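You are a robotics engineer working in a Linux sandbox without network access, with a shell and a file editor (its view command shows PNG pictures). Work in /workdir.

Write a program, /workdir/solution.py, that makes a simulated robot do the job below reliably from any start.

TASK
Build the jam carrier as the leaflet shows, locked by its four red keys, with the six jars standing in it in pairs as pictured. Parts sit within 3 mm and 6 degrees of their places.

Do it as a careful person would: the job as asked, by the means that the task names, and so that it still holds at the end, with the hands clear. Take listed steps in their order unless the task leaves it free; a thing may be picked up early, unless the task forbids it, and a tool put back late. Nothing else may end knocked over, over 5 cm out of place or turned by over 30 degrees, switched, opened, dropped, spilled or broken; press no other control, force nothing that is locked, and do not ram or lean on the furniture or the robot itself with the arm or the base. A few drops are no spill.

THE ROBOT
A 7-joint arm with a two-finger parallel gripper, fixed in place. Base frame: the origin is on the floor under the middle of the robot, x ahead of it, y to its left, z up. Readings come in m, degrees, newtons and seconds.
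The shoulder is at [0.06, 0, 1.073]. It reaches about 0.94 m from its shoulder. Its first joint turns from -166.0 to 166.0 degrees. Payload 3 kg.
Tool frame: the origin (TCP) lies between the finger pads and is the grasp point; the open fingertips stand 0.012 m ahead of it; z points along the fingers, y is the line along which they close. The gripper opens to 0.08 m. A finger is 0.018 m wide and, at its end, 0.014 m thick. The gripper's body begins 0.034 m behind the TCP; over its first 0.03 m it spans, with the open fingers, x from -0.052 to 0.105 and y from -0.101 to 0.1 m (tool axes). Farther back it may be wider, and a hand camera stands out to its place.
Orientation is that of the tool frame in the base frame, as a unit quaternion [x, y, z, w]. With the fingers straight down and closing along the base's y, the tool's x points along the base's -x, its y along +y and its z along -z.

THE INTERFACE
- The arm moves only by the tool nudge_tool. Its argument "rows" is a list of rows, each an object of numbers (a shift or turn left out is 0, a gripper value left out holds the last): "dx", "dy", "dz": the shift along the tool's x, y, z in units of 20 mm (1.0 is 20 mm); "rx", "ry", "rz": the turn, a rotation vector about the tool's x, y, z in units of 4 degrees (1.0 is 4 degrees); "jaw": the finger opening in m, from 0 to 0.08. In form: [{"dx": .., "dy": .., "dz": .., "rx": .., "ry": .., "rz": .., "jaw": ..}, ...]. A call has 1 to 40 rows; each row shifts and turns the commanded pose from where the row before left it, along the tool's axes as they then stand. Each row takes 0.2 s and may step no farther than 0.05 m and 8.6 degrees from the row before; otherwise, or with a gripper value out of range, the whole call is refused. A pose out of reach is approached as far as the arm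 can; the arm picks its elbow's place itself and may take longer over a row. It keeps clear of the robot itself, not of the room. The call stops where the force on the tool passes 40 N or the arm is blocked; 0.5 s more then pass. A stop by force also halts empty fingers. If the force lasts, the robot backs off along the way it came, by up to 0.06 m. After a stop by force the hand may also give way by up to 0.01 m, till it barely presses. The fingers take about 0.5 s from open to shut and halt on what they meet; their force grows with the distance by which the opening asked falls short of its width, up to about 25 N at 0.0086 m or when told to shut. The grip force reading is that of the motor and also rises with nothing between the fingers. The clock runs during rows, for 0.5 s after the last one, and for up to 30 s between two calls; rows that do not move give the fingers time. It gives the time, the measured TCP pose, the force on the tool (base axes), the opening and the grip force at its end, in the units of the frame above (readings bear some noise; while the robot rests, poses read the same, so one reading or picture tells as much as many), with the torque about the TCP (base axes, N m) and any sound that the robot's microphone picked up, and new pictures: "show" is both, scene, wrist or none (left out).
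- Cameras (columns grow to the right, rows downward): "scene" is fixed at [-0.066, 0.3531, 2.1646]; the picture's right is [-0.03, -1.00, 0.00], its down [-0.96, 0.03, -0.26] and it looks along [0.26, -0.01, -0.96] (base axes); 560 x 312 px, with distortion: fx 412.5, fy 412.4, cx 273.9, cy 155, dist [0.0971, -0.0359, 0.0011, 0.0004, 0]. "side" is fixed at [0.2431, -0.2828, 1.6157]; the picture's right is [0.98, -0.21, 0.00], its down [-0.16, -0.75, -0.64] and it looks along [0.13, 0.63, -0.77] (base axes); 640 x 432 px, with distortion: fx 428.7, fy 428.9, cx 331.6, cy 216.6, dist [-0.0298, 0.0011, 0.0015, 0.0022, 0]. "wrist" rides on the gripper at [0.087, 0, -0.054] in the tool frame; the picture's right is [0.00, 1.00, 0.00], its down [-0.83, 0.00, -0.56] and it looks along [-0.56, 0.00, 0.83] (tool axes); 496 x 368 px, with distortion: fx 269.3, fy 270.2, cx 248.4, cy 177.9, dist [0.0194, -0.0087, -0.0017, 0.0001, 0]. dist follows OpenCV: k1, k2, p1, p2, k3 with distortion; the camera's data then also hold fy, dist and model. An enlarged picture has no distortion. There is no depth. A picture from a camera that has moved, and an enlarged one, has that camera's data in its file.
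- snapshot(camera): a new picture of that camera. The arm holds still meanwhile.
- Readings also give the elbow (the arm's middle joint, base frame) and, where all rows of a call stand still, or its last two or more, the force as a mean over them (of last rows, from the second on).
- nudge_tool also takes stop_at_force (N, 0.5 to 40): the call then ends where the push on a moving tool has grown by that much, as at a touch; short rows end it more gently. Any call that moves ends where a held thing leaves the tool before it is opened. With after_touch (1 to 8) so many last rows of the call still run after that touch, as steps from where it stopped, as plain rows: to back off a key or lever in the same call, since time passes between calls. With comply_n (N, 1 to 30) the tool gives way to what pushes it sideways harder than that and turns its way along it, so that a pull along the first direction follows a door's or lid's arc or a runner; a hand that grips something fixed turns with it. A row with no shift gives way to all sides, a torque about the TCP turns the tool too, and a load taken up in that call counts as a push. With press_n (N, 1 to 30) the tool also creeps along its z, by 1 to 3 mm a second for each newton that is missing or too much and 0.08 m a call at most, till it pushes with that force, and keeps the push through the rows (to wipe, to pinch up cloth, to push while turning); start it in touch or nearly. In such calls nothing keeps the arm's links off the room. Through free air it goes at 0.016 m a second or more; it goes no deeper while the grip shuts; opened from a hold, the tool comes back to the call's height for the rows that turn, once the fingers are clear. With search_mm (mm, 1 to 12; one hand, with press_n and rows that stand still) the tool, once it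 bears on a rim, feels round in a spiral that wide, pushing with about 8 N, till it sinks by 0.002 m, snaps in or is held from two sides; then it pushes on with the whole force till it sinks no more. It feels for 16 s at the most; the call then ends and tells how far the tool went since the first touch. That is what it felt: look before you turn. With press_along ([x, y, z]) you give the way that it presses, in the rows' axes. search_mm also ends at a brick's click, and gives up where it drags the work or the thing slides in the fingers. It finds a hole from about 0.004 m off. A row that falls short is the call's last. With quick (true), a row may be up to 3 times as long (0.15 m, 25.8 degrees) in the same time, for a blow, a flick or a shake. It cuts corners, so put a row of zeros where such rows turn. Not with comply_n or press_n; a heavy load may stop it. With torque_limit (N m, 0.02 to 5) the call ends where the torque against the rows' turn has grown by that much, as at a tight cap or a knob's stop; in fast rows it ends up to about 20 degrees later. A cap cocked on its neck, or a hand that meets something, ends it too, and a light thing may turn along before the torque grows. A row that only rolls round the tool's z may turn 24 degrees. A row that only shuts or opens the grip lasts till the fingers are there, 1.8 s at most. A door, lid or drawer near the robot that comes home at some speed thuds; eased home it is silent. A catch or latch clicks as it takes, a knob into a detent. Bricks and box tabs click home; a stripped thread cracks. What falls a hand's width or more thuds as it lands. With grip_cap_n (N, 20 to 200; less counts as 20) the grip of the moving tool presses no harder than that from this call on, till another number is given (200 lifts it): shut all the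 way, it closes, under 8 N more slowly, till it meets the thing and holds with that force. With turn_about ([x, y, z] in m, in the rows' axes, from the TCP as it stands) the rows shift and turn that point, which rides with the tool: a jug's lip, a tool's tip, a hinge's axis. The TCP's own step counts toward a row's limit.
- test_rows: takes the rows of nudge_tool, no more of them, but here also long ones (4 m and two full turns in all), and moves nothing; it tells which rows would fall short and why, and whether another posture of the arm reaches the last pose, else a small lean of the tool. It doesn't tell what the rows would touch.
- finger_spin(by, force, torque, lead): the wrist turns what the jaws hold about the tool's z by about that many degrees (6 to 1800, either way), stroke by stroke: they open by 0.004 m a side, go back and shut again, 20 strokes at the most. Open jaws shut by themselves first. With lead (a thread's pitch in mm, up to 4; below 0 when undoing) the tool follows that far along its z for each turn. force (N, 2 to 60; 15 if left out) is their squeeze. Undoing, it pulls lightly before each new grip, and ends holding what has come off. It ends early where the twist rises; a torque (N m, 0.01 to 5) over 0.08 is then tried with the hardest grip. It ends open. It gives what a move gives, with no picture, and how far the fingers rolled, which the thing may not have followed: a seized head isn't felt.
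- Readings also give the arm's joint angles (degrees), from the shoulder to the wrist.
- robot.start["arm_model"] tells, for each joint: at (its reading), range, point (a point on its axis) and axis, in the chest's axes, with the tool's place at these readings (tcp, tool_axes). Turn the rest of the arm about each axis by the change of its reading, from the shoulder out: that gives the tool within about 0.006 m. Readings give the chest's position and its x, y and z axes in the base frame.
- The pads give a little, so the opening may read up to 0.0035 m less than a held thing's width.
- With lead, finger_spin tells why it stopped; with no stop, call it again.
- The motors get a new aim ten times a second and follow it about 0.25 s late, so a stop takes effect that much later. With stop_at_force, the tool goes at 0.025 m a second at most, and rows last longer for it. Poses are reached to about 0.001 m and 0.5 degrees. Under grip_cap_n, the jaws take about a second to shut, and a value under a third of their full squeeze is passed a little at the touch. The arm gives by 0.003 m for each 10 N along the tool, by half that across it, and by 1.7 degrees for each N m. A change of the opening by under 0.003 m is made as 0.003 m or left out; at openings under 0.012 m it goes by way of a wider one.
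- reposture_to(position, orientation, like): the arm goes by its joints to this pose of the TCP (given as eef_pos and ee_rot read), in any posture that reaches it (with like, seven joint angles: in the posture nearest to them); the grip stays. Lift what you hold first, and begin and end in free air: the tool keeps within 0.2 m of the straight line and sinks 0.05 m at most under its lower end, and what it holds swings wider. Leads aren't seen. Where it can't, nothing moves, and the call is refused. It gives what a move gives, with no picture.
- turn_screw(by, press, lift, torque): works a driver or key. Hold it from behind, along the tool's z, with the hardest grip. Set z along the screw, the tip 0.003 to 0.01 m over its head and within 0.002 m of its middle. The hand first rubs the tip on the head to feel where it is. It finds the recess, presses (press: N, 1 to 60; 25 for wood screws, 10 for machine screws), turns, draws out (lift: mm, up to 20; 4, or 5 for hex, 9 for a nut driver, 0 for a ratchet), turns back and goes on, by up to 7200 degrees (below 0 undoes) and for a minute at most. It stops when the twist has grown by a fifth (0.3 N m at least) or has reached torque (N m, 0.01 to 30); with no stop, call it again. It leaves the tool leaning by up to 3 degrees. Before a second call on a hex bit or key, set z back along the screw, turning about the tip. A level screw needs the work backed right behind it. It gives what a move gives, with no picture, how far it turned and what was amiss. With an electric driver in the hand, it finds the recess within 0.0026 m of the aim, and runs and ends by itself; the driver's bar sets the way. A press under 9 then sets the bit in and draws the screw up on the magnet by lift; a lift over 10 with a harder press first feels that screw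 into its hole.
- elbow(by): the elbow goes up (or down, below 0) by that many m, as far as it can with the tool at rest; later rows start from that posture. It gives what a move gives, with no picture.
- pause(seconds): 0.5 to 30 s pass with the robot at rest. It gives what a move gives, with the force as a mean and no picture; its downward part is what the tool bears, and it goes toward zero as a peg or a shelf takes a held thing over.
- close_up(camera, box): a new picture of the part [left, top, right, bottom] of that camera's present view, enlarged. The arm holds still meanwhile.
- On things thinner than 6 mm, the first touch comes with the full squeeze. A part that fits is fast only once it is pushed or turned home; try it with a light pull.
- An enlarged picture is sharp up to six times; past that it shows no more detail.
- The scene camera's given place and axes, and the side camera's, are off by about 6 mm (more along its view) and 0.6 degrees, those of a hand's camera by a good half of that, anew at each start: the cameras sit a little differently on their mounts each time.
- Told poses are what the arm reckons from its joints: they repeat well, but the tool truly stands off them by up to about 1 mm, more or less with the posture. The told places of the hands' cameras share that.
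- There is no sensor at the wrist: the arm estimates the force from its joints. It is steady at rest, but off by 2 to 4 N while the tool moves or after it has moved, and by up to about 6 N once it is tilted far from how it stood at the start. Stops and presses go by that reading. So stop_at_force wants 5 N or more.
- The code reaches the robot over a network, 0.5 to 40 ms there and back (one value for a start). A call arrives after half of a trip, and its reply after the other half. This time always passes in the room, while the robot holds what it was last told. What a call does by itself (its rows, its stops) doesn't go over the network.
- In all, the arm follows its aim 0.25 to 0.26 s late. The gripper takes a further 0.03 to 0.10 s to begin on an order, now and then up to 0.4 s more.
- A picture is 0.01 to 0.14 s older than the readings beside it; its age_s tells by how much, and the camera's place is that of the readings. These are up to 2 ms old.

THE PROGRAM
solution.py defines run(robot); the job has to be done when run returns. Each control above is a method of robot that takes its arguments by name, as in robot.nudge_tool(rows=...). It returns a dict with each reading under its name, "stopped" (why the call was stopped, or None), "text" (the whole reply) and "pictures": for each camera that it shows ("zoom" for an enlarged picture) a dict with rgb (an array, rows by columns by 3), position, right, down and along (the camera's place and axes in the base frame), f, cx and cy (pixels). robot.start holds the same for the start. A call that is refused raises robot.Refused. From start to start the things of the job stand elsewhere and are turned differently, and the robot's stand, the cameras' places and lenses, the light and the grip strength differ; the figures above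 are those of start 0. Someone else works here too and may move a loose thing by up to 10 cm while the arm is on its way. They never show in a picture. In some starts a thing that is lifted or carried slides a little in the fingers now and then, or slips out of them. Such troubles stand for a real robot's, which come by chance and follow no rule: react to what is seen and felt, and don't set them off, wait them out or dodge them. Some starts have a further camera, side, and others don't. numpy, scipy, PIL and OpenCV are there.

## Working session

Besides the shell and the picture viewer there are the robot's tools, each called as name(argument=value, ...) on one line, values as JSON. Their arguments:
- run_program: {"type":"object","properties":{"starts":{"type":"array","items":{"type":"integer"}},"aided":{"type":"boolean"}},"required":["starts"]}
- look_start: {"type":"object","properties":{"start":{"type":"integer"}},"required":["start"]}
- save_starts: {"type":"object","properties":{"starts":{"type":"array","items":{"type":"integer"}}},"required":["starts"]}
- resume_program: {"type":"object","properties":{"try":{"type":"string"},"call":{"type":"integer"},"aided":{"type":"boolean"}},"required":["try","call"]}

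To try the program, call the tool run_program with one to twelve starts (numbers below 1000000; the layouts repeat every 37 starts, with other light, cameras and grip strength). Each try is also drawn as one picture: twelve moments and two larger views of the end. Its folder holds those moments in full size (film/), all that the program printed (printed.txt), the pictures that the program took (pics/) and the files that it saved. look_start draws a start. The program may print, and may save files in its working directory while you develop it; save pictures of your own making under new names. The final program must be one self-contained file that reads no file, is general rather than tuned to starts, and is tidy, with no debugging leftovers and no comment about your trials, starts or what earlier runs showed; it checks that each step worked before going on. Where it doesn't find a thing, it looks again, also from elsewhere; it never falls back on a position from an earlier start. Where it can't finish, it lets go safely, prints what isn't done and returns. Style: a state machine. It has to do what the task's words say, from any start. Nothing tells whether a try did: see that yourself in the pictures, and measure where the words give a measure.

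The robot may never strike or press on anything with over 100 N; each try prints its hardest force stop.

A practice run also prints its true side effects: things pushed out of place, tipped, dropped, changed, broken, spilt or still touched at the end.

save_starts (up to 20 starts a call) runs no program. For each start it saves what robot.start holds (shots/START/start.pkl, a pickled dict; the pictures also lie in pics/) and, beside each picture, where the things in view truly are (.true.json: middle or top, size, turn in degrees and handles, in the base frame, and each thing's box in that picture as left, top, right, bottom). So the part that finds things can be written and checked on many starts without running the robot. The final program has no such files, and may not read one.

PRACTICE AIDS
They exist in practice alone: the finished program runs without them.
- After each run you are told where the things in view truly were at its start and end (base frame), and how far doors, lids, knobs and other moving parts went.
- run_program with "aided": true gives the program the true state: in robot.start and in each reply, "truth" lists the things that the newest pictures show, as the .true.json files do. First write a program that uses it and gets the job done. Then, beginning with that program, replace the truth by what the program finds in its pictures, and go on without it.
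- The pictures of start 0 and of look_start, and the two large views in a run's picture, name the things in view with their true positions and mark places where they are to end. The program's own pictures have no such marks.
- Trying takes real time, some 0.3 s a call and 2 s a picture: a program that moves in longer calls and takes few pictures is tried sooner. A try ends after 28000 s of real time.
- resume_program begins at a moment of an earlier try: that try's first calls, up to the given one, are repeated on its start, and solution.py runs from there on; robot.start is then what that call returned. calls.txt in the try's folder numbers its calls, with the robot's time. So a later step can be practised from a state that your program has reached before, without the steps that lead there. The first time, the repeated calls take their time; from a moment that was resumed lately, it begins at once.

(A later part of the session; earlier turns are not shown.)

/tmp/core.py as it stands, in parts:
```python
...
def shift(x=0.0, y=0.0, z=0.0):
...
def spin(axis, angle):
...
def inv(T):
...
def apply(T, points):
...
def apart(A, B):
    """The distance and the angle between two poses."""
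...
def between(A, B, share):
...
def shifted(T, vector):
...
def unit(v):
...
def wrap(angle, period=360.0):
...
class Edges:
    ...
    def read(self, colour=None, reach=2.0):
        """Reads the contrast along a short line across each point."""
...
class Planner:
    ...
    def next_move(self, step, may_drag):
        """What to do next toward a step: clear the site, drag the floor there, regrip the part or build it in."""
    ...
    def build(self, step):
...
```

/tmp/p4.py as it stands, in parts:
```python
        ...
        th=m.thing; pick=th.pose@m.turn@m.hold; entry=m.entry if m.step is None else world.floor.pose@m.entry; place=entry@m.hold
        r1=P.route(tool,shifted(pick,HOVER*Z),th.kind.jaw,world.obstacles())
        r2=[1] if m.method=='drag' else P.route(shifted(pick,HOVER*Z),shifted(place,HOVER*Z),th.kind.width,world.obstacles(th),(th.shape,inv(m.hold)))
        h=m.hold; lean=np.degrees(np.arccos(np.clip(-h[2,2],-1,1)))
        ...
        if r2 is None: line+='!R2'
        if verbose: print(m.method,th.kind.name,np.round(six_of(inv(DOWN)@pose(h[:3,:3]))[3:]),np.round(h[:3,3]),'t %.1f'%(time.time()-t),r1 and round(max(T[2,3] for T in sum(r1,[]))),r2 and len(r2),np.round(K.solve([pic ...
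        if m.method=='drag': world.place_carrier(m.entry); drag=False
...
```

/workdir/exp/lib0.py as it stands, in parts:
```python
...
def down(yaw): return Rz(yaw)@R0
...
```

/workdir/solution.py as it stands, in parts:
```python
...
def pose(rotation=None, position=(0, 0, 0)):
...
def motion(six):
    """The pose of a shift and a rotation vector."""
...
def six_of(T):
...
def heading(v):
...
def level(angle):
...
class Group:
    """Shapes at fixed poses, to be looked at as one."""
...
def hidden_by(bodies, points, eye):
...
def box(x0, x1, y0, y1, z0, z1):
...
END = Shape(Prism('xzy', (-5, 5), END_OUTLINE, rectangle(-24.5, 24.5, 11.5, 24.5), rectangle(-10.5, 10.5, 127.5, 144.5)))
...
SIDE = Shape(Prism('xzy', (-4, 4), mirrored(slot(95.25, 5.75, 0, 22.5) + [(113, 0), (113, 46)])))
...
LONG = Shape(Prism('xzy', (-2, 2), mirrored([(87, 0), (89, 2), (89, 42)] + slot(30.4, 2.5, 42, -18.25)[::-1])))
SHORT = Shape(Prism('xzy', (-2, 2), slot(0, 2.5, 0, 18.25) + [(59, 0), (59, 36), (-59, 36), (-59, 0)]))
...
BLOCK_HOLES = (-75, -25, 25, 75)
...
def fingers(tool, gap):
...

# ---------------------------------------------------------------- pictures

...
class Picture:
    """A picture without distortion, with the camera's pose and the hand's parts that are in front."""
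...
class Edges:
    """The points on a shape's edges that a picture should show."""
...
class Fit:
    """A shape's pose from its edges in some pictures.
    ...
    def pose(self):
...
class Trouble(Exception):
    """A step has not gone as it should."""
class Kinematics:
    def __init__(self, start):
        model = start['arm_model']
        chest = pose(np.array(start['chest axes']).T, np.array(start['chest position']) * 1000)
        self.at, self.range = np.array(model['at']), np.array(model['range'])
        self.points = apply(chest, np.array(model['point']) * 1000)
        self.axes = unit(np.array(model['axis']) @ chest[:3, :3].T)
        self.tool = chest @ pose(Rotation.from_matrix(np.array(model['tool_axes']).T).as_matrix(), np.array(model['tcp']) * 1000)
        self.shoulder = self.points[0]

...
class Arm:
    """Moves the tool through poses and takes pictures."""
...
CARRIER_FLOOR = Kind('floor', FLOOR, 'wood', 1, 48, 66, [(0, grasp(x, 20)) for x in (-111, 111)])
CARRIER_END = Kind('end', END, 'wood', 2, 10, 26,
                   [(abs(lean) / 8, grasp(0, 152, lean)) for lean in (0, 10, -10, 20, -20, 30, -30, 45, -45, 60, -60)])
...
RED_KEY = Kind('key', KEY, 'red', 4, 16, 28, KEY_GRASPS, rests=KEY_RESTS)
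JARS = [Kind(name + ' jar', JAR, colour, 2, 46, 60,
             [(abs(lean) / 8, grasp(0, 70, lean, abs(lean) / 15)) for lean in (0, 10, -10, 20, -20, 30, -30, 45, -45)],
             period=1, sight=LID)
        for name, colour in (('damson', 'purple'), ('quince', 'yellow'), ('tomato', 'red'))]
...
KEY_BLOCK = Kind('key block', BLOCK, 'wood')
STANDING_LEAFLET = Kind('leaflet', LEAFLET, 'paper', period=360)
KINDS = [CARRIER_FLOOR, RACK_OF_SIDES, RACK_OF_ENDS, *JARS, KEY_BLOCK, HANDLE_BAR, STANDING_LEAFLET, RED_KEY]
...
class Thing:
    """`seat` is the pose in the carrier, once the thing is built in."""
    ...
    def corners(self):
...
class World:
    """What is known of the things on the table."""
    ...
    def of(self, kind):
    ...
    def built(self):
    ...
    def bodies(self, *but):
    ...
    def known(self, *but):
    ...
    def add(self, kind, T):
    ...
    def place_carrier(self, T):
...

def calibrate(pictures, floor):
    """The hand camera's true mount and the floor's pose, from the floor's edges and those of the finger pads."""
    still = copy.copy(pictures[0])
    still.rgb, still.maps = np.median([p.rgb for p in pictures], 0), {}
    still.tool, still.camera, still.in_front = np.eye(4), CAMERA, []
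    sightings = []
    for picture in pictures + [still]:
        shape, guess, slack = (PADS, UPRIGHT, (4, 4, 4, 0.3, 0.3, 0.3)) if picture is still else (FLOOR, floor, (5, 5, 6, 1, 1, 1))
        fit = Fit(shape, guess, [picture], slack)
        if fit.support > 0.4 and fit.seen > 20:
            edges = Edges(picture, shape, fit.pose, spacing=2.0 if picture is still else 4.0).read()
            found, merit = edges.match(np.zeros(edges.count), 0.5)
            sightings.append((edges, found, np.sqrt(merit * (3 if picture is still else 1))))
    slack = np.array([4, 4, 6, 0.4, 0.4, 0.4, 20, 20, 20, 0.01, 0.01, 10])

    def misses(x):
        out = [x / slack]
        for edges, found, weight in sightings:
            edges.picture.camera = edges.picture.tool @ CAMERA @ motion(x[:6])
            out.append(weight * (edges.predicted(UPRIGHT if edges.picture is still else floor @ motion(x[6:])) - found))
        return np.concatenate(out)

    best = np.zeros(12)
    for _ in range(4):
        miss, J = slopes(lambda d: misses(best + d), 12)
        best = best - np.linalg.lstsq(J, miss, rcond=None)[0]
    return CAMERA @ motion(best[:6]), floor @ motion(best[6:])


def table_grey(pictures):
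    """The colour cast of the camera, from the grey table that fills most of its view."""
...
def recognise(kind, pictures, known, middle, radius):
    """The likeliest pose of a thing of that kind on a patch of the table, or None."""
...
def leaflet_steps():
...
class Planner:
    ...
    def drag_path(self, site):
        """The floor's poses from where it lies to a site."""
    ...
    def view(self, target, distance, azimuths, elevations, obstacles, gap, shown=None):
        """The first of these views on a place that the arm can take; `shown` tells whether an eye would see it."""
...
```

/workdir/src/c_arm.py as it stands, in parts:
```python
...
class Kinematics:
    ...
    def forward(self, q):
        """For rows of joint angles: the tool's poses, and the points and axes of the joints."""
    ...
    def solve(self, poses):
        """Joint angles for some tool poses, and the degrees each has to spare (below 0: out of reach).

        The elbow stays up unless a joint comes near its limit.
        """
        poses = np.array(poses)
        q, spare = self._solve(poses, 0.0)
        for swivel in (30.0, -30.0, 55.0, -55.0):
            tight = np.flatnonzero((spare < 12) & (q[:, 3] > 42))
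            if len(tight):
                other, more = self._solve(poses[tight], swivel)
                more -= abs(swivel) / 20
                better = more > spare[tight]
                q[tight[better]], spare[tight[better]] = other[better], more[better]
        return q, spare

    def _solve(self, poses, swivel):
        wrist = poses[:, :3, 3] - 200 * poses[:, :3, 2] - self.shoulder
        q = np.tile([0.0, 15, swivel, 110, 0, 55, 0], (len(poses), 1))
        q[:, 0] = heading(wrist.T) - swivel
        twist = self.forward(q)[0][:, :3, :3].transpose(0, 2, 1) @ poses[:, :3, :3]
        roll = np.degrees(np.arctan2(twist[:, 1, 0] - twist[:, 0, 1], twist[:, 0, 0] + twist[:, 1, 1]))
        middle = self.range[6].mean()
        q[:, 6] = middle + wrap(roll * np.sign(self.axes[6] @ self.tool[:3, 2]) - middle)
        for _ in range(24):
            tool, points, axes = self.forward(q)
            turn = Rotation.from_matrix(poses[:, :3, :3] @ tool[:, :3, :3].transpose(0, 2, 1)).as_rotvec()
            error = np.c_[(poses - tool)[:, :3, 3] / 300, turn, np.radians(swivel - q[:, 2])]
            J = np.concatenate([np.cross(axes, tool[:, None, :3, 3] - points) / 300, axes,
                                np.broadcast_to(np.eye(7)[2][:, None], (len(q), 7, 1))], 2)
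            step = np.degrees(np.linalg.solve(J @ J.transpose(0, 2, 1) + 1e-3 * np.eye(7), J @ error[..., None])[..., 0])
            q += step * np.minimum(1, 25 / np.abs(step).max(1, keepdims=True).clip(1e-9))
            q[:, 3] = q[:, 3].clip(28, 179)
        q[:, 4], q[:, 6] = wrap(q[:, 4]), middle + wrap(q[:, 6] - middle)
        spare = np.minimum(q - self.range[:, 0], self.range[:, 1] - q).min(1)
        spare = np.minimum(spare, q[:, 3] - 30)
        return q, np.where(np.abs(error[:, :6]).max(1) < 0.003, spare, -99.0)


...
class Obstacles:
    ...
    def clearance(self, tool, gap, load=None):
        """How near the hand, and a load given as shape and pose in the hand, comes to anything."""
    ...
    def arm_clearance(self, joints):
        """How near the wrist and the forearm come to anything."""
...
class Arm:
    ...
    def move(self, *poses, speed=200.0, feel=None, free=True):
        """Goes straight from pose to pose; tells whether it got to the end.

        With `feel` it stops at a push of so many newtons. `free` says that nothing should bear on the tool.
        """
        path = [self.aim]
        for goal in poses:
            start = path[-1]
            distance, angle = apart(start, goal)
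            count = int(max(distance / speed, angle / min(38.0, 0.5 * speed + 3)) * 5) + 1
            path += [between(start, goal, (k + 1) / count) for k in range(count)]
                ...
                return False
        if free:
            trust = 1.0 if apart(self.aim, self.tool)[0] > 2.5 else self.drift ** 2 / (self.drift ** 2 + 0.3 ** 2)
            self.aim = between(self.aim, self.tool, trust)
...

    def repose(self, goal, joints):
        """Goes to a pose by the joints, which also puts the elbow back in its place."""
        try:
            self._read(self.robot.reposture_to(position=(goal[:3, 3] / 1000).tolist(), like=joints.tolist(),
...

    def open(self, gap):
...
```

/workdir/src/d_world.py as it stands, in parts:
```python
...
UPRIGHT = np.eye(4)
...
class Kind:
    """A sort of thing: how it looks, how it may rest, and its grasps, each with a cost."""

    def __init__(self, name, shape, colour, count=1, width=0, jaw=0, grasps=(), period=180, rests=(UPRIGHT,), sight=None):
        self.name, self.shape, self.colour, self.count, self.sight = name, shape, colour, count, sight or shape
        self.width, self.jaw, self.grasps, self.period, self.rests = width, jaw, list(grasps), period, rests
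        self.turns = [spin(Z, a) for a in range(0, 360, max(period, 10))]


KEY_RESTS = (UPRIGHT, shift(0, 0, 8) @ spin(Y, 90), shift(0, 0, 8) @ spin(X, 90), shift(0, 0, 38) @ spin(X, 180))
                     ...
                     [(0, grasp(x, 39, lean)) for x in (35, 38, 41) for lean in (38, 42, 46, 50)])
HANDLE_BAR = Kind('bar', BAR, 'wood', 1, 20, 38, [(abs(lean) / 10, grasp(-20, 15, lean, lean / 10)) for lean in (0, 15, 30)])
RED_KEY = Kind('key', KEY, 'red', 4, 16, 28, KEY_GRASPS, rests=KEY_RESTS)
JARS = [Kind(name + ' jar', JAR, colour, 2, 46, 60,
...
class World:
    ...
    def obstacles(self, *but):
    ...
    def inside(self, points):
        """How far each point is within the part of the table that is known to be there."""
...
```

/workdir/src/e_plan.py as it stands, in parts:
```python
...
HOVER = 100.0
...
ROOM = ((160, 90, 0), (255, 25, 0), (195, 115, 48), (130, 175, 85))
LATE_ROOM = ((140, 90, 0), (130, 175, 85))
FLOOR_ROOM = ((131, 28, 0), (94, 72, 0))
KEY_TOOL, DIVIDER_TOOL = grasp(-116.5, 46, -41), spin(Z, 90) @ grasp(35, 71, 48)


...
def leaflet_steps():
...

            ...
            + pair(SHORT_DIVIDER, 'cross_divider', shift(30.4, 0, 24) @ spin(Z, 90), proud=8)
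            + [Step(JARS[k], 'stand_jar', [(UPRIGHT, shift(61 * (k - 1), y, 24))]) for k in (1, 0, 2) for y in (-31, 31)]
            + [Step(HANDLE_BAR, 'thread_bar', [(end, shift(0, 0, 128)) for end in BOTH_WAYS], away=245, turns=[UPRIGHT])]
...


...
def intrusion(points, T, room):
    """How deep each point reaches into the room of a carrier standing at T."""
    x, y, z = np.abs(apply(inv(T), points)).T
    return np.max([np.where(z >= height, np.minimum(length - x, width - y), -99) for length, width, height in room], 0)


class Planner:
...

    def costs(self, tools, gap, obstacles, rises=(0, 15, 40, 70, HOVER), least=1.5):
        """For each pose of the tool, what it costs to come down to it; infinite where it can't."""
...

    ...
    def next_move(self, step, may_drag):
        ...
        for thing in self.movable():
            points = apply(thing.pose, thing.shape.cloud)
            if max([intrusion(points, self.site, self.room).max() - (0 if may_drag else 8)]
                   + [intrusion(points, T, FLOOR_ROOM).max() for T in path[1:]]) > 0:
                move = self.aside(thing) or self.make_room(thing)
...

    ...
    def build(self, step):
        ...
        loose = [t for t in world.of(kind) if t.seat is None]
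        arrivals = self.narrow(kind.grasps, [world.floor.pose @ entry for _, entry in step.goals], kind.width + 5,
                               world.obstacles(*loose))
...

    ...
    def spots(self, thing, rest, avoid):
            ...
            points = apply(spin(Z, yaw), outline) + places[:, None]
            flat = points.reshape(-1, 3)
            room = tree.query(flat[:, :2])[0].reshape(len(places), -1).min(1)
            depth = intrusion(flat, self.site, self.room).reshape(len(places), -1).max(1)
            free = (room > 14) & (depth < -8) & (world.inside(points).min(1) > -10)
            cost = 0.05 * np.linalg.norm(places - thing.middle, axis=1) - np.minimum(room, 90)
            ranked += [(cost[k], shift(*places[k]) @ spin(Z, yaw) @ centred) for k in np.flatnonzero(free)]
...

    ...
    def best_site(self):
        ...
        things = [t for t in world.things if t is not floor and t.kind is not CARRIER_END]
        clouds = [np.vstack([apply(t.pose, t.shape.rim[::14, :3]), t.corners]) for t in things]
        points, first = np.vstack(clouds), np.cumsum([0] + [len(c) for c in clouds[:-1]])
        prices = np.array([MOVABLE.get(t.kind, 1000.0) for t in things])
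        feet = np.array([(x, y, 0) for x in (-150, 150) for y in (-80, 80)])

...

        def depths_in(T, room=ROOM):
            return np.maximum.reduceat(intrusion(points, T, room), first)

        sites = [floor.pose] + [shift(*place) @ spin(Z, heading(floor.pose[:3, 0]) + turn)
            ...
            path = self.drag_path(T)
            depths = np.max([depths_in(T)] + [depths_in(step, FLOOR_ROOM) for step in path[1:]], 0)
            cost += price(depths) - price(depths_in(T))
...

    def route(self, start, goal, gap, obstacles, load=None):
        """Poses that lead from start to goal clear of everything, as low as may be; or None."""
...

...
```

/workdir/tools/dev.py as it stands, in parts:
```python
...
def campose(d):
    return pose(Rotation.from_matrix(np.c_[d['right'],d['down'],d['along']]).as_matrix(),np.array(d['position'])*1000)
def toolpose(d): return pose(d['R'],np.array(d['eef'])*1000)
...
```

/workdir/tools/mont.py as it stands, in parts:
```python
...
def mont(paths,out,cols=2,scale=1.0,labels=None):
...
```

```bash
cd /workdir && python - <<'E'
s=open('src/c_arm.py').read()
s=s.replace("q, spare = self._solve(poses, 0.0)","q, spare = self.settle(poses, self._guess(poses, 0.0))")
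s=s.replace("other, more = self._solve(poses[tight], swivel)","other, more = self.settle(poses[tight], self._guess(poses[tight], swivel))")
s=s.replace("    def _solve(self, poses, swivel):","    def _guess(self, poses, swivel):")
s=s.replace("""        middle = self.range[6].mean()
        q[:, 6] = middle + wrap(roll * np.sign(self.axes[6] @ self.tool[:3, 2]) - middle)
""",'''        q[:, 6] = roll * np.sign(self.axes[6] @ self.tool[:3, 2])
        return q

    def settle(self, poses, q):
        """Like solve, but from given joint angles and keeping the elbow's swivel."""
        poses, q = np.array(poses), np.array(q, float)
        swivel, middle = q[:, 2].copy(), self.range[6].mean()
''')
s=s.replace('''    def repose(self, goal, joints):
        """Goes to a pose by the joints, which also puts the elbow back in its place."""
''','''    def follow(self, ascent, sweep, descent):
        """Goes along a route. Its middle part is given by joint angles, which are kept to where the posture matters."""
        across = list(self.kinematics.forward(sweep[1:])[0])
        change = np.abs(sweep[-1] - sweep[0])
        if change[2] < 25 and np.abs(sweep[:, 4]).max() < 75:
            return self.move(*ascent, *across[-1::-2][::-1], *descent)
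        stops = np.linspace(-1, len(across) - 1, int(np.max(change / (35, 35, 40, 50, 80, 70, 130))) + 2)[1:].round().astype(int)
        return self.move(*ascent) and all(self._repose(across[k], sweep[k + 1]) for k in stops) and self.move(*descent)

    def _repose(self, goal, joints):
''')
s=s.replace("        if free:\n            trust","        if free and poses:\n            trust")
open('src/c_arm.py','w').write(s)
s=open('src/e_plan.py').read()
a=s.index('    def route(')
s=s[:a]+'''    def route(self, start, joints, goal, gap, obstacles, load=None):
        """A way from start to goal that is clear of everything and as low as may be, or None.

        It has poses that lead up, joint angles that lead across, and poses that lead down.
        """
        def room(T):
            return obstacles.clearance(T, gap, load)

        kinematics = self.kinematics
        arrival = kinematics.solve([goal])[0][0]
        for rise in (None, 0, 40, 90, 150, 220, 300):
            height = max(start[2, 3], goal[2, 3]) + (rise or 0)
            (up, first), (over, last) = [self.lifted(T, q, T[2, 3] if rise is None else height)
                                         for T, q in ((start, joints), (goal, arrival))]
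            ascent, sweep, descent = self.line(start, up), self.sweep(first, last), self.line(over, goal)
            across, arms = kinematics.forward(sweep[1:])[:2]
            if all(room(T) > min(room(end) - 1.5, 20) for end, leg in ((start, ascent), (goal, descent)) for T in leg) \\
                    and all(room(T) > 22 and obstacles.arm_clearance(arm) > 5 for T, arm in zip(across, arms)):
                return ascent[-1::-2][::-1], sweep, descent[-1::-2][::-1]
        return None

    def lifted(self, T, joints, height):
        """The pose raised to a height and drawn in as far as the arm's reach asks, with its joint angles."""
        inward = unit((self.kinematics.shoulder - T[:3, 3]) * (1, 1, 0))
        tools = [shifted(T, (height - T[2, 3]) * Z + drawn * inward) for drawn in range(0, 300, 20)]
        q, spare = self.kinematics.settle(tools, [joints] * len(tools))
        best = np.argmax(spare > min(spare.max(), 0) - 4)
        return tools[best], q[best]

    @staticmethod
    def line(start, goal):
        count = int(np.ceil(apart(start, goal)[0] / 19 - 0.001))
        return [between(start, goal, (k + 1) / count) for k in range(count)]

    def sweep(self, first, last):
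        """Even steps of the joints, each a small one for the tool."""
        dense = self.kinematics.forward(np.linspace(first, last, 60))[0]
        steps = np.array([apart(a, b) for a, b in zip(dense, dense[1:])])
        return np.linspace(first, last, int(np.max(steps / (19, 3.7)) * len(steps)) + 2)
'''
s=s.replace("shift(61 * (k - 1), y, 24))]) for k in (1, 0, 2) for y in (-31, 31)]","shift(61 * (k - 1), y, 24))]) for k in (1, 0, 2) for y in (-32, 32)]")
s=s.replace("rises=(0, 15, 40, 70, HOVER), least=1.5)","rises=(0, 15, 40, 70, HOVER), least=0.8)")
s=s.replace("kind.width + 5,","kind.width + 4,")
# claims
s=s.replace("points = apply(thing.pose, thing.shape.cloud)\n            if max(","points = apply(thing.pose, thing.shape.cloud)\n            claim = np.vstack([points, thing.kind.claim(thing.pose)]) if may_drag else points\n            if max(")
s=s.replace("if max([intrusion(points, self.site, self.room)","if max([intrusion(claim, self.site, self.room)")
s=s.replace("clouds = [np.vstack([apply(t.pose, t.shape.rim[::14, :3]), t.corners]) for t in things]","clouds = [np.vstack([apply(t.pose, t.shape.rim[::14, :3]), t.corners, t.kind.claim(t.pose)]) for t in things]")
open('src/e_plan.py','w').write(s)
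E
python - <<'E'
s=open('/workdir/src/e_plan.py').read()
# the hand's elbow room round loose things only counts against the finished carrier
s=s.replace("""            claim = np.vstack([points, thing.kind.claim(thing.pose)]) if may_drag else points
            if max([intrusion(claim, self.site, self.room).max() - (0 if may_drag else 8)]
                   + [intrusion(points, T, FLOOR_ROOM).max() for T in path[1:]]) > 0:
""","""            depths = [intrusion(points, self.site, self.room).max() - (0 if may_drag else 8)]
            if may_drag:
                depths += [intrusion(apply(thing.pose, thing.kind.reach), self.site, CARRIER_ROOM).max()]
                depths += [intrusion(points, T, FLOOR_ROOM).max() for T in path[1:]]
            if max(depths) > 0:
""")
s=s.replace(", t.corners, t.kind.claim(t.pose)]) for t in things]",", t.corners]) for t in things]")
s=s.replace("""        def depths_in(T, room=ROOM):
            return np.maximum.reduceat(intrusion(points, T, room), first)
""","""        def depths_in(T):
            return np.maximum(np.maximum.reduceat(intrusion(points, T, ROOM), first),
                              intrusion(reaches, T, CARRIER_ROOM).reshape(len(things), -1).max(1))
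""")
s=s.replace("        prices = np.array(","        reaches = np.vstack([apply(t.pose, t.kind.reach) for t in things])\n        prices = np.array(")
s=s.replace("depths = np.max([depths_in(T)] + [depths_in(step, FLOOR_ROOM) for step in path[1:]], 0)","swept = np.max([intrusion(points, step, FLOOR_ROOM) for step in path[1:]], 0)\n            depths = np.maximum(depths_in(T), np.maximum.reduceat(swept, first))")
s=s.replace("FLOOR_ROOM = ((131, 28, 0), (94, 72, 0))\n","FLOOR_ROOM = ((131, 28, 0), (94, 72, 0))\nCARRIER_ROOM = ((125, 84, -50),)\n")
s=s.replace("""            depth = intrusion(flat, self.site, self.room).reshape(len(places), -1).max(1)
            free = (room > 14) & (depth < -8) & (world.inside(points).min(1) > -10)
""","""            reach = apply(spin(Z, yaw) @ centred, thing.kind.reach) + places[:, None]
            depth = np.maximum(intrusion(points, self.site, self.room).max(1), intrusion(reach, self.site, CARRIER_ROOM).max(1))
            free = (room > 14) & (depth < -8) & (world.inside(points).min(1) > -10)
""").replace("""            flat = points.reshape(-1, 3)
            room = tree.query(flat[:, :2])[0].reshape(len(places), -1).min(1)
""","""            room = tree.query(points[..., :2])[0].min(1)
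""")
s=s.replace("x, y, z = np.abs(apply(inv(T), points)).T\n    return np.max([np.where(z >= height,","x, y, z = np.moveaxis(np.abs(apply(inv(T), points)), -1, 0)\n    return np.max([np.where(z >= height,").replace("(125, 84, -50)","(125, 84, 0)")
open('/workdir/src/e_plan.py','w').write(s)
s=open('/workdir/src/d_world.py').read()
s=s.replace('''    """A sort of thing: how it looks, how it may rest, and its grasps, each with a cost."""

    def __init__(self, name, shape, colour, count=1, width=0, jaw=0, grasps=(), period=180, rests=(UPRIGHT,), sight=None):
''','''    """A sort of thing: how it looks, how it may rest, its grasps with their costs, and the hand's span round it."""

    def __init__(self, name, shape, colour, count=1, width=0, jaw=0, grasps=(), period=180, rests=(UPRIGHT,),
                 sight=None, span=(0, 0)):
''').replace("        self.turns = [","        self.reach = np.array([(x, y, 0) for x in (-1, 0, 1) for y in (-1, 0, 1)]) * np.r_[span, 0]\n        self.turns = [")
s=s.replace("for lean in (0, 15, 30)])\nRED_KEY","for lean in (0, 15, 30)],\n                  span=(55, 105))\nRED_KEY").replace("KEY_GRASPS, rests=KEY_RESTS)","KEY_GRASPS, rests=KEY_RESTS, span=(50, 50))")
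open('/workdir/src/d_world.py','w').write(s)
s=open('/tmp/p4.py').read()
s=s.replace("P.route(tool,","P.route(tool,K.solve([tool])[0][0],").replace("P.route(shifted(pick,HOVER*Z),","P.route(shifted(pick,HOVER*Z),K.solve([shifted(pick,HOVER*Z)])[0][0],").replace("r1 and round(max(T[2,3] for T in sum(r1,[]))),r2 and len(r2),","")
open('/tmp/p4.py','w').write(s)
E
timeout 580 python /tmp/p4.py STARTS | sed 's/ [a-z]* jar@8/,/g'
```

```text
1:  [set_down damson jar 0] [set_down quince jar 0] [drag floor 0].. [set_down key 25]. [set_down key 0].......,, [set_down damson jar 45] damson jar@15, tomato jar@15... t 37
2:  [set_down damson jar 0] [set_down quince jar 0] [drag floor 0]... [set_down key 0].......,, damson jar@15, tomato jar@15.. [set_down key 38]. t 37
3:  [set_down quince jar 0] [drag floor 0]..........,, damson jar@15, tomato jar@22... t 26
4:  [set_down damson jar 0] [set_down quince jar 0] FAIL(end) FAIL(end) FAIL(key) FAIL(key) FAIL(side) FAIL(side) FAIL(long divider) FAIL(short divider) FAIL(short divider) FAIL(quince jar) FAIL(quince jar) FAIL(damson jar) FAIL(damson jar) FAIL(tomato jar) FAIL(tomato jar) FAIL(bar) FAIL(key) FAIL(key) t 158
5:  [set_down damson jar 0] [drag floor 0]. end@10........,, damson jar@15, tomato jar@15.. [set_down key 0]. t 31
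6:  [drag floor 0]..........,, damson jar@15, tomato jar@15... t 27
8:  [set_down bar 0] [drag floor 0]..........,, damson jar@15, tomato jar@22... t 28
11:  [set_down bar 15] [drag floor 0]. end@10........,, damson jar@15, tomato jar@15... t 33
13:  [set_down damson jar 0] [set_down quince jar 0] [drag floor 0]. end@10 [set_down key 0]. [set_down key 0].......,, damson jar@15, tomato jar@15... t 34
16:  [set_down quince jar 0] [drag floor 0] end@10 end@20. [set_down key 20].......,, damson jar@15, tomato jar@15... t 33
17:  [set_down quince jar 0] [drag floor 0] end@30 FAIL(end)........., damson jar@15..... t 35
19:  [set_down quince jar 0] [drag floor 0]. end@45........,, damson jar@15, tomato jar@15... t 29
```

```bash
cd /workdir
cp /tmp/p4.py tools/plantest.py
cat > src/f_job.py <<'E'


# ---------------------------------------------------------------- the job

class Job:
    """The state machine. Each state is a method that returns the next state, or None at the end."""

    def __init__(self, robot):
        self.robot, self.arm = robot, Arm(robot)
        self.world = World(self.arm.kinematics.shoulder[2] - 333)
        self.planner = Planner(self.world, self.arm.kinematics)
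        self.steps = leaflet_steps()
        self.may_drag = True
        self.move = self.held = None

    def run(self, state):
        while state:
            try:
                state = state()
            except Trouble as trouble:
                print('trouble:', trouble)
                state = None

    # ------------------------------------------------------------ moving and looking

    def travel(self, goal):
        arm = self.arm
        load = None if self.held is None else (self.move.thing.shape, self.held)
        obstacles = self.world.obstacles(load and self.move.thing)
        route = self.planner.route(arm.aim, arm.joints, goal, arm.gap, obstacles, load)
        if route is None:
            raise Trouble('no clear way for the arm')
        if not arm.follow(*route):
            raise Trouble(f'the arm was stopped on its way: {arm.stopped}')

    def look_at(self, target, distance, turns=(0, 20, -20), elevations=(56, 68), points=None, shown=None):
        """A picture of a place, from the first of some directions that works; turn 0 looks away from the robot."""
        ahead = heading(target - self.arm.kinematics.shoulder)
        tool = self.planner.view(target, distance, [ahead + turn for turn in turns], elevations,
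                                 self.world.obstacles(), self.arm.gap, shown)
        if tool is None:
            return []
        self.travel(tool)
        return [self.arm.picture(points)]

    def outward(self, azimuth, reach):
        return np.r_[self.arm.kinematics.shoulder[:2], self.world.table] + reach * level(azimuth)

    def sight(self, thing, pictures, loose):
        """Fits a thing that stands still, taking it to be within `loose` of where it is thought to be."""
        turn = 0.01 if thing.kind in JARS else min(np.degrees(loose / thing.shape.radius), 2 * loose)
        return Fit(thing.kind.sight, thing.pose, pictures, (loose, loose, 0.8, 0.3, 0.3, turn), thing.level_frame,
                   self.world.bodies(thing), thing.kind.colour)

    def see_carrier(self, pictures, loose=1.5):
        world = self.world
        parts = [t for t in world.built() if t.kind not in JARS]
        guess = shift(*world.floor.pose[:2, 3], world.table) @ spin(Z, heading(world.floor.pose[:3, 0]))
        carried = None if self.held is None else self.move.thing
        fit = Fit(Group([(t.shape, t.seat) for t in parts]), guess, pictures, (loose, loose, 0.7, 0.1, 0.1, loose / 2),
                  guess, world.bodies(carried, *parts) + ([(carried.shape, carried.pose)] if carried else []))
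        if fit.support > 0.25:
            world.place_carrier(fit.pose)
        return fit

    def see_held(self, picture, loose=1.0):
        thing, tool = self.move.thing, self.arm.tool
        fit = Fit(thing.kind.sight, tool @ self.held, [picture], (loose, 0.2, loose, 0.2, loose, 0.2), tool,
                  self.world.bodies(thing), thing.kind.colour)
        if fit.support > 0.25:
            self.held = inv(tool) @ fit.pose
        thing.pose = tool @ self.held
        return fit

    def observe(self, *places):
        """Measures the held part and the carrier in one picture that shows these places in the carrier."""
        picture = self.arm.picture(apply(self.world.floor.pose, np.vstack(places)))
        self.see_held(picture)
        self.see_carrier([picture])
        return picture

    def put(self, T, up=0.0, **how):
        """Moves the held part to a pose in the carrier."""
        return self.arm.move(self.world.floor.pose @ shift(0, 0, up) @ T @ inv(self.held), **how)

    def in_carrier(self):
        """The held part's pose in the carrier."""
        return inv(self.world.floor.pose) @ self.arm.tool @ self.held

    # ------------------------------------------------------------ states

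    def survey(self):
        world, arm = self.world, self.arm
        scene = self.robot.start['pictures']['scene']
        eye, along = np.array(scene['position']) * 1000, np.array(scene['along'])
        ahead = heading(eye + along * (world.table - eye[2]) / along[2] - arm.kinematics.shoulder)
        middle, pictures = self.outward(ahead, 600), []
        for turn, reach in ((44, 580), (22, 720), (0, 560), (-22, 720), (-44, 580)):
            pictures += self.look_at(self.outward(ahead + turn, reach), 530, (0,), (70,))
        arm.grey = table_grey(pictures)
        for picture in pictures:
            picture.grey = arm.grey
        floor = recognise(CARRIER_FLOOR, pictures, [], middle, 650)
        if floor is None:
            raise Trouble('the floor is not to be seen')
        close = []
        for turn, elevation in ((-70, 66), (0, 60), (70, 66)):
            close += self.look_at(floor[:3, 3], 400, (turn, 0.7 * turn), (elevation, 76))
        pictures += close
        arm.mount, floor = calibrate(pictures, floor)
        world.table = floor[2, 3]
        for picture in pictures:
            picture.camera = picture.tool @ arm.mount
        world.add(CARRIER_FLOOR, floor)
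        middle[2] = world.table
        for kind in KINDS:
            while len(world.of(kind)) < kind.count:
                where, radius = (self.outward(ahead, 900), 350) if kind is STANDING_LEAFLET else (middle, 650)
                T = recognise(kind, pictures, world.known(), where, radius)
                if T is None:
                    raise Trouble(f'the {kind.name} is not to be seen')
                world.add(kind, T)
        world.outline = ConvexHull(np.vstack([t.corners[:, :2] for t in world.things])).equations
        for key in world.of(RED_KEY):
            self.study_key(key)
        return self.choose

    def study_key(self, key):
        """Finds how a key stands or lies."""
        world, middle = self.world, key.middle
        block = world.of(KEY_BLOCK)[0].pose
        around = middle + 32 * np.vstack([np.eye(3), -np.eye(3)])

        def shown(eye):
            return hidden_by(world.bodies(key), key.corners + 2 * Z, eye).mean() < 0.45

        pictures = []
        for turns in ((-35, -55, -15, -80, -110), (35, 55, 15, 80, 110)):
            pictures += self.look_at(middle, 250, turns, (48, 58, 70), around, shown)
        T = recognise(RED_KEY, pictures, world.known(key), np.r_[middle[:2], world.table], 25)
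        if T is not None:
            key.pose = T
        for x in BLOCK_HOLES:
            if np.linalg.norm((apply(block, (x, 0, 0)) - key.middle)[:2]) < 14:
                key.pose = block @ shift(x, 0, 4)
        key.pose = self.sight(key, pictures, 2).pose

    def choose(self):
        if not self.steps:
            return None
        self.move = self.planner.next_move(self.steps[0], self.may_drag)
        if self.move is None:
            raise Trouble(f'no way is found to bring the {self.steps[0].kind.name} to its place')
        return self.locate

    def locate(self):
        """Comes down over the thing, looking twice on the way."""
        arm, move, thing = self.arm, self.move, self.move.thing
        arm.jaw = max(thing.kind.jaw, 40)
        self.travel(shifted(thing.pose @ move.turn @ move.hold, HOVER * Z))
        around = np.vstack([thing.corners + d for d in 10 * np.vstack([np.eye(3), -np.eye(3)])])
        pictures = [arm.picture(around)]
        fit = self.sight(thing, pictures, 5)
        if fit.support < 0.3:
            raise Trouble(f'the {thing.kind.name} is not where it was')
        thing.pose = fit.pose
        arm.jaw = thing.kind.jaw
        arm.move(shifted(thing.pose @ move.turn @ move.hold, 35 * Z))
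        pictures.append(arm.picture(thing.corners))
        thing.pose = self.sight(thing, pictures, 1.5).pose
        return self.grip

    def grip(self):
        arm, move, thing = self.arm, self.move, self.move.thing
        thing.pose = thing.pose @ move.turn
        tool = thing.pose @ move.hold
        if not (arm.move(shifted(tool, 25 * Z), speed=60) and arm.move(tool, speed=25, feel=10)):
            raise Trouble(f'the fingers met something on their way to the {thing.kind.name}')
        arm.open(0)
        if not -4 < arm.gap - thing.kind.width < 2:
            raise Trouble(f'the fingers have not got the {thing.kind.name}')
        off = six_of(inv(arm.tool) @ thing.pose @ move.hold) * (1, 0, 1, 0, 1, 0)
        self.held = motion(off) @ inv(move.hold)
        return self.drag if thing is self.world.floor else self.carry

    def carry(self):
        arm, move = self.arm, self.move
        if not (arm.move(shifted(arm.aim, 30 * Z), speed=50) and arm.move(shifted(arm.aim, (HOVER - 30) * Z))):
            raise Trouble(f'the {move.thing.kind.name} does not come up: {arm.stopped}')
        entry = move.entry if move.step is None else self.world.floor.pose @ move.entry
        self.travel(shifted(entry @ inv(self.held), HOVER * Z))
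        return getattr(self, move.method)

    def drag(self):
        world, arm = self.world, self.arm
        to_hand = inv(world.floor.pose) @ arm.aim
        if not arm.move(*[T @ to_hand for T in self.planner.drag_path(self.move.entry)[1:]], speed=50):
            raise Trouble('the floor does not slide')
        world.place_carrier(self.move.entry)
        self.may_drag = False
        return self.release

    def set_down(self):
        arm, entry = self.arm, self.move.entry
        picture = arm.picture(apply(arm.tool @ self.held, self.move.thing.shape.corners))
        self.see_held(picture)
        tool = entry @ inv(self.held)
        arm.move(shifted(tool, 12 * Z))
        arm.move(shifted(tool, -0.5 * Z), speed=12, feel=8, free=False)
        return self.release

    def slide_on(self):
        arm, move = self.arm, self.move
        outward = unit(move.entry[:3, 3] - move.seat[:3, 3])
        near = apply(move.entry, END.corners), apply(move.seat, END.corners[END.corners[:, 2] < 30])
        self.observe(*near)
        self.put(move.entry, 5)
        self.put(move.entry, -1, speed=10, free=False)
        arm.open(CARRIER_END.width + 5)
        arm.move(arm.tool)
        arm.open(0)
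        standing = self.in_carrier()
        self.held = inv(arm.tool) @ self.world.floor.pose @ shift(*standing[:2, 3]) @ spin(Z, heading(standing[:3, 0]))
        self.observe(*near)

        def slide(T, **how):
            now = self.in_carrier()
            turn = spin(Z, heading(T[:3, 0]) - heading(now[:3, 0]))
            floor = self.world.floor.pose
            tool = floor @ shift(*T[:2, 3]) @ turn @ shift(*-now[:2, 3]) @ inv(floor) @ arm.tool
            return arm.move(shifted(tool, (height - tool[2, 3]) * Z), free=False, **how)

        height = arm.tool[2, 3] - 0.3
        slide(shifted(move.seat, 40 * outward), speed=20)
        slide(shifted(move.seat, -1.5 * outward), speed=20, feel=8)
        self.observe(*near)
        return self.release

    def drop_key(self):
        seat = self.move.seat
        around = np.vstack([apply(shift(0, 0, up) @ seat, box(-20, 20, -28, 28, 10, 40).corners) for up in (0, 45)])
        self.observe(around)
        outward = unit(seat[:3, 3] * (1, 1, 0))
        self.put(shifted(seat, 3 * outward), 45, speed=100)
        self.observe(around)
        self.put(shifted(seat, 1 * outward), 28, speed=50)
        self.observe(around)
        self.put(seat, 23, speed=25)
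        self.put(seat, 16, speed=8, free=False)
        self.put(seat, 4, speed=15, feel=8, free=False)
        return self.release

    def hang_side(self):
        seat = self.move.seat
        self.observe(apply(seat, SIDE.corners), apply(shift(0, 0, HOVER) @ seat, SIDE.corners))
        self.put(seat, 55, speed=100)
        self.observe(apply(seat, SIDE.corners), apply(shift(0, 0, 55) @ seat, SIDE.corners))
        self.put(seat, 50, speed=25)
        self.put(seat, 1, speed=20, feel=8, free=False)
        return self.release

    def set_divider(self):
        seat = self.move.seat
        self.observe(apply(seat, LONG.corners), apply(shift(0, 0, HOVER) @ seat, LONG.corners))
        self.put(seat, 30, speed=50)
        self.observe(apply(seat, LONG.corners), apply(shift(0, 0, 30) @ seat, LONG.corners))
        self.put(seat, 9, speed=25)
        self.put(seat, 0, speed=8, feel=8, free=False)
        return self.release

    def cross_divider(self):
        seat = self.move.seat
        self.observe(apply(seat, SHORT.corners), apply(shift(0, 0, HOVER) @ seat, SHORT.corners))
        self.put(seat, 55, speed=100)
        self.observe(apply(seat, SHORT.corners), apply(shift(0, 0, 55) @ seat, SHORT.corners))
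        self.put(seat, 48, speed=25)
        self.put(seat, 8, speed=15, feel=8, free=False)
        return self.release

    def stand_jar(self):
        seat = self.move.seat
        self.observe(apply(seat, box(-60, 60, -60, 60, 0, 74 + HOVER).corners))
        self.put(seat, 55, speed=80)
        self.put(seat, 0.5, speed=25, feel=8, free=False)
        return self.release

    def thread_bar(self):
        raise Trouble('bar not written')

    def release(self):
        arm, move, thing = self.arm, self.move, self.move.thing
        thing.pose = arm.tool @ self.held
        self.held = None
        arm.open(thing.kind.width + (5 if move.step else 10))
        arm.move(shifted(arm.aim, 25 * Z), speed=40)
        arm.move(shifted(arm.aim, (HOVER - 25) * Z))
        return self.verify

    def verify(self):
        world, move, thing = self.world, self.move, self.move.thing
        self.arm.jaw = 60
        if move.step is None and thing is not world.floor:
            thing.pose = move.entry
            thing.pose = self.sight(thing, [self.arm.picture(thing.corners)], 3).pose
            return self.choose
        self.may_drag = False
        if move.step:
            thing.pose = world.floor.pose @ move.seat
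        points = np.vstack([t.corners for t in world.built() + [thing]])
        pictures = []
        for turns in ((-40, -60, -20), (40, 60, 20)):
            pictures += self.look_at(thing.middle, 300, turns, (56, 68), points)
        self.see_carrier(pictures, 3)
        if move.step:
            guess = world.floor.pose @ move.seat
            fit = Fit(thing.kind.sight, guess, pictures, (2, 2, 2, 1, 1, 1), None, world.bodies(thing), thing.kind.colour)
            self.report(six_of(inv(guess) @ fit.pose), fit, pictures)
            thing.seat = move.seat
            world.place_carrier(world.floor.pose)
            self.steps.remove(move.step)
        return self.choose

    def report(self, off, fit, pictures):
        pass


def run(robot):
    job = Job(robot)
    job.run(job.survey)
E
cat > exp/devtail.py <<'E'


# ================================================================ development only
import pickle, base64, sys, time, traceback, zlib
from PIL import Image as _Image
np.set_printoptions(precision=2, suppress=True, linewidth=220)
_LOG = []
_D = dict(calls=0, pics=0, last=None, clock=0)
def log(*a):
    with open('log.txt', 'a') as f: f.write(' '.join(str(x) for x in a) + '\n')
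_print = print
def print(*a):
    log('PRINT', *a); _print(*a)
class _Robot:
    def __init__(s, r): s.r = r; s.start = r.start; s.Refused = r.Refused
    def __getattr__(s, n):
        f = getattr(s.r, n)
        def g(**k):
            _D['calls'] += 1
            r = f(**k); _D['last'] = r; _D['clock'] = r.get('clock')
            if r.get('stopped'): log('   STOP', n, r['stopped'], '|', r['text'][:300].replace('\n', ' '))
            snd = [l for l in r['text'].split('\n') if 'sound' in l.lower() or 'hear' in l.lower()]
            if snd: log('   SOUND', snd)
            return r
        return g
_NAMES = {id(v): k for k, v in list(globals().items()) if isinstance(v, Shape)}
_pic = Arm.picture
def _picture(self, *a, **k):
    p = _pic(self, *a, **k); _D['pics'] += 1; p.n = _D['pics']; p.drawn = []
    _D.setdefault('all', []).append(p)
    pickle.dump(dict(rgb=p.rgb.clip(0, 255).round().astype(np.uint8), f=p.f, c=p.c, tool=p.tool, camera=p.camera, gap=self.gap, grey=self.grey, truth=_D['last'].get('truth')), open('p%03d.pkl' % p.n, 'wb'))
    return p
Arm.picture = _picture
_fit = Fit.__init__
def _fit_init(self, shape, guess, pictures, slack, *a, **k):
    _fit(self, shape, guess, pictures, slack, *a, **k)
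    who = sys._getframe(1).f_code.co_name
    if who not in ('best', 'calibrate'):
        log('   fit', who, _NAMES.get(id(shape), 'group'), [getattr(p, 'n', 0) for p in pictures], 'six', self.six, 'sup %.2f n %d' % (self.support, self.seen), 'doubt', self.doubt)
        with open('fits.pkl', 'ab') as f:
            pickle.dump(dict(who=who, shape=_NAMES.get(id(shape)) or [(_NAMES[id(s)], T) for s, T in shape.bodies], guess=guess, pose=self.pose, slack=slack, frame=self.frame, colour=self.colour,
                             pics=[getattr(p, 'n', 0) for p in pictures], others=[(_NAMES[id(s)], T) for s, T in self.others]), f)
Fit.__init__ = _fit_init
_mv = Arm.move
def _move(self, *poses, **k):
    ok = _mv(self, *poses, **k)
    if poses and (not ok or not k.get('free', True) or k.get('feel')):
        d = (self.tool[:3, 3] - poses[-1][:3, 3]); job = _D['job']
        R = job.world.floor.pose[:3, :3] if job.world.floor else np.eye(3)
        extra = ''
        if job.held is not None and job.move.step: extra = 'part-seat %s' % six_of(shift(*-job.move.seat[:3,3]) @ job.in_carrier() @ inv(pose(job.move.seat[:3,:3])))
        log('   move', sys._getframe(1).f_code.co_name, ok, 'err', d @ R, 'ang %.2f' % apart(self.tool, poses[-1])[1], 'F', self.force @ R, 'gap %.1f' % self.gap, extra)
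    return ok
Arm.move = _move
def _report(self, off, fit, pictures): log('   RESULT', self.move.thing.kind.name, off, 'sup %.2f' % fit.support)
Job.report = _report
def _dump(job):
    kinds = {v.name: v for v in list(globals().values()) + JARS if isinstance(v, Kind)}
    w = job.world
    return dict(table=w.table, outline=w.outline, things=[(t.kind.name, t.pose, t.seat) for t in w.things], mount=job.arm.mount, grey=job.arm.grey, aim=job.arm.aim, jaw=job.arm.jaw,
                left=[job._all.index(s) for s in job.steps], may_drag=job.may_drag, calls=_D['calls'], pics=_D['pics'], start={k: v for k, v in _D['start'].items() if k in ('arm_model', 'chest axes', 'chest position')},
                cams={n: {k: (v if k != 'rgb' else v.shape) for k, v in c.items()} for n, c in _D['start']['pictures'].items()})
def _load(robot, d):
    kinds = {v.name: v for v in list(globals().values()) + JARS if isinstance(v, Kind)}
    robot.start = dict(robot.start, **d['start'])
    robot.start['pictures'] = {n: dict(c, rgb=np.zeros(c['rgb'], np.uint8)) for n, c in d['cams'].items()}
    job = Job(robot); w = job.world; w.table, w.outline = d['table'], d['outline']
    for n, T, seat in d['things']:
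        t = Thing(kinds[n], T); t.seat = seat; w.things.append(t)
    w.floor = w.of(CARRIER_FLOOR)[0]
    job.arm.mount, job.arm.grey, job.arm.aim, job.arm.jaw, job.may_drag = d['mount'], d['grey'], d['aim'], d['jaw'], d['may_drag']
    job._all = list(job.steps); job.steps = [job._all[k] for k in d['left']]
    for s in job._all:
        if s not in job.steps: s.thing = min([t for t in w.built() if t.kind is s.kind], key=lambda t: np.linalg.norm(t.seat[:3, 3] - s.goals[0][0][:3, 3]))
    _D['calls'], _D['pics'] = d['calls'], d['pics']
    return job
def _wrap(name):
    f = getattr(Job, name)
    def g(self):
        if name == 'choose':
            pickle.dump(_dump(self), open('state_%04d.pkl' % _D['calls'], 'wb'))
            if STOP_LEFT is not None and len(self.steps) <= STOP_LEFT: log('dev stop'); return None
        t = time.process_time(); m = self.move
        log('==', name, (m.thing.kind.name if m and name != 'choose' else 'left %d' % len(self.steps)), 'call', _D['calls'], 't', _D['clock'], 'q', self.arm.joints.round())
        return f(self)
    g.__name__ = name
    setattr(Job, name, g)
for _n in STATES:
    if hasattr(Job, _n): _wrap(_n)
def run(robot):
    robot = _Robot(robot)
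    try:
        if RESUME:
            job = _load(robot, pickle.loads(zlib.decompress(base64.b64decode(RESUME)))); first = job.choose
        else:
            job = Job(robot); job._all = list(job.steps); first = job.survey
        _D['job'] = job; _D['start'] = robot.start
        job.run(first)
    except Exception:
        print(traceback.format_exc()[-1200:])
    pickle.dump(_dump(job), open('state_end.pkl', 'wb'))
    _print('steps left', len(job.steps), 'clock', _D['clock'])
E
cat > tools/build.py <<'E'
"""build.py [final] [stop=N] [resume=runs/NNN_startS/state_XXXX.pkl]"""
import sys,glob,base64,zlib
a=dict(x.split('=') if '=' in x else (x,1) for x in sys.argv[1:])
src=''.join(open(f).read() for f in sorted(glob.glob('/workdir/src/*.py')))
if 'final' not in a:
    res=base64.b64encode(zlib.compress(open(a['resume'],'rb').read())).decode() if 'resume' in a else ''
    src+=f"\n\nRESUME={res!r}\nSTOP_LEFT={a.get('stop')}\nSTATES='survey choose locate grip carry drag set_down slide_on drop_key hang_side set_divider cross_divider stand_jar thread_bar push_bar release verify press recover search inspect give_up'.split()\n"+open('/workdir/exp/devtail.py').read()
    if 'extra' in a: src+=open(a['extra']).read()
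open('/workdir/solution.py','w').write(src); compile(src,'s','exec')
E
cat > tools/show.py <<'E'
"""show.py RUNDIR n1 n2 ... : pictures with the last fits drawn (cyan) ; suffix r = raw"""
import sys; sys.path.insert(0,'/workdir/tools')
from dev import *
def getpic(d,n):
    r=load(f'{d}/p{n:03d}.pkl'); p=Picture(dict(rgb=r['rgb'],f=r['f'][0],fy=r['f'][1],cx=r['c'][0],cy=r['c'][1]),r['tool'],inv(r['tool'])@r['camera'],fingers(r['tool'],r['gap']),r['grey'])
    p.rgb=r['rgb'].astype(np.float32); p.truth=r.get('truth'); p.gap=r['gap']; return p
def getfits(d):
    out=[]; f=open(f'{d}/fits.pkl','rb')
    while True:
        try: x=pickle.load(f)
        except EOFError: return out
        x['shape']=getattr(core,x['shape']) if isinstance(x['shape'],str) else Group([(getattr(core,n),T) for n,T in x['shape']])
        x['others']=[(getattr(core,n),T) for n,T in x['others']]; out.append(x)
if __name__=='__main__':
    ims=[];labs=[]; cols=3; sc=1
    for a in sys.argv[1:]:
        if a.startswith('runs'): d=a; F=getfits(d) if os.path.exists(d+'/fits.pkl') else []; continue
        if a.startswith('c'): cols=int(a[1:]); continue
        if a.startswith('x'): sc=float(a[1:]); continue
        n=int(a.rstrip('r')); p=getpic(d,n); im=cv2.resize(p.rgb.astype(np.uint8),None,fx=sc,fy=sc,interpolation=cv2.INTER_CUBIC)
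        for x in F if not a.endswith('r') else ():
            if n in x['pics'] and (n==x['pics'][-1] or x['who'] in('verify','see_carrier','check')):
                e=Edges(p,x['shape'],x['pose'],x['others'],spacing=5.0)
                for q in e.pixels: cv2.circle(im,tuple(((q+0.5)*sc*16-8).astype(int)),11,(0,255,255) if x['who']=='see_carrier' else (255,0,255) if x['colour']!='red' else (255,255,0),-1,cv2.LINE_AA,4)
        ims.append(im[::-1,::-1].copy()); labs.append(f'{d[5:]} {n}')
    mont(ims,'/workdir/pics/m.png',min(cols,len(ims)),labels=labs)
E
python tools/build.py stop=3
```

```text
(no output)
```

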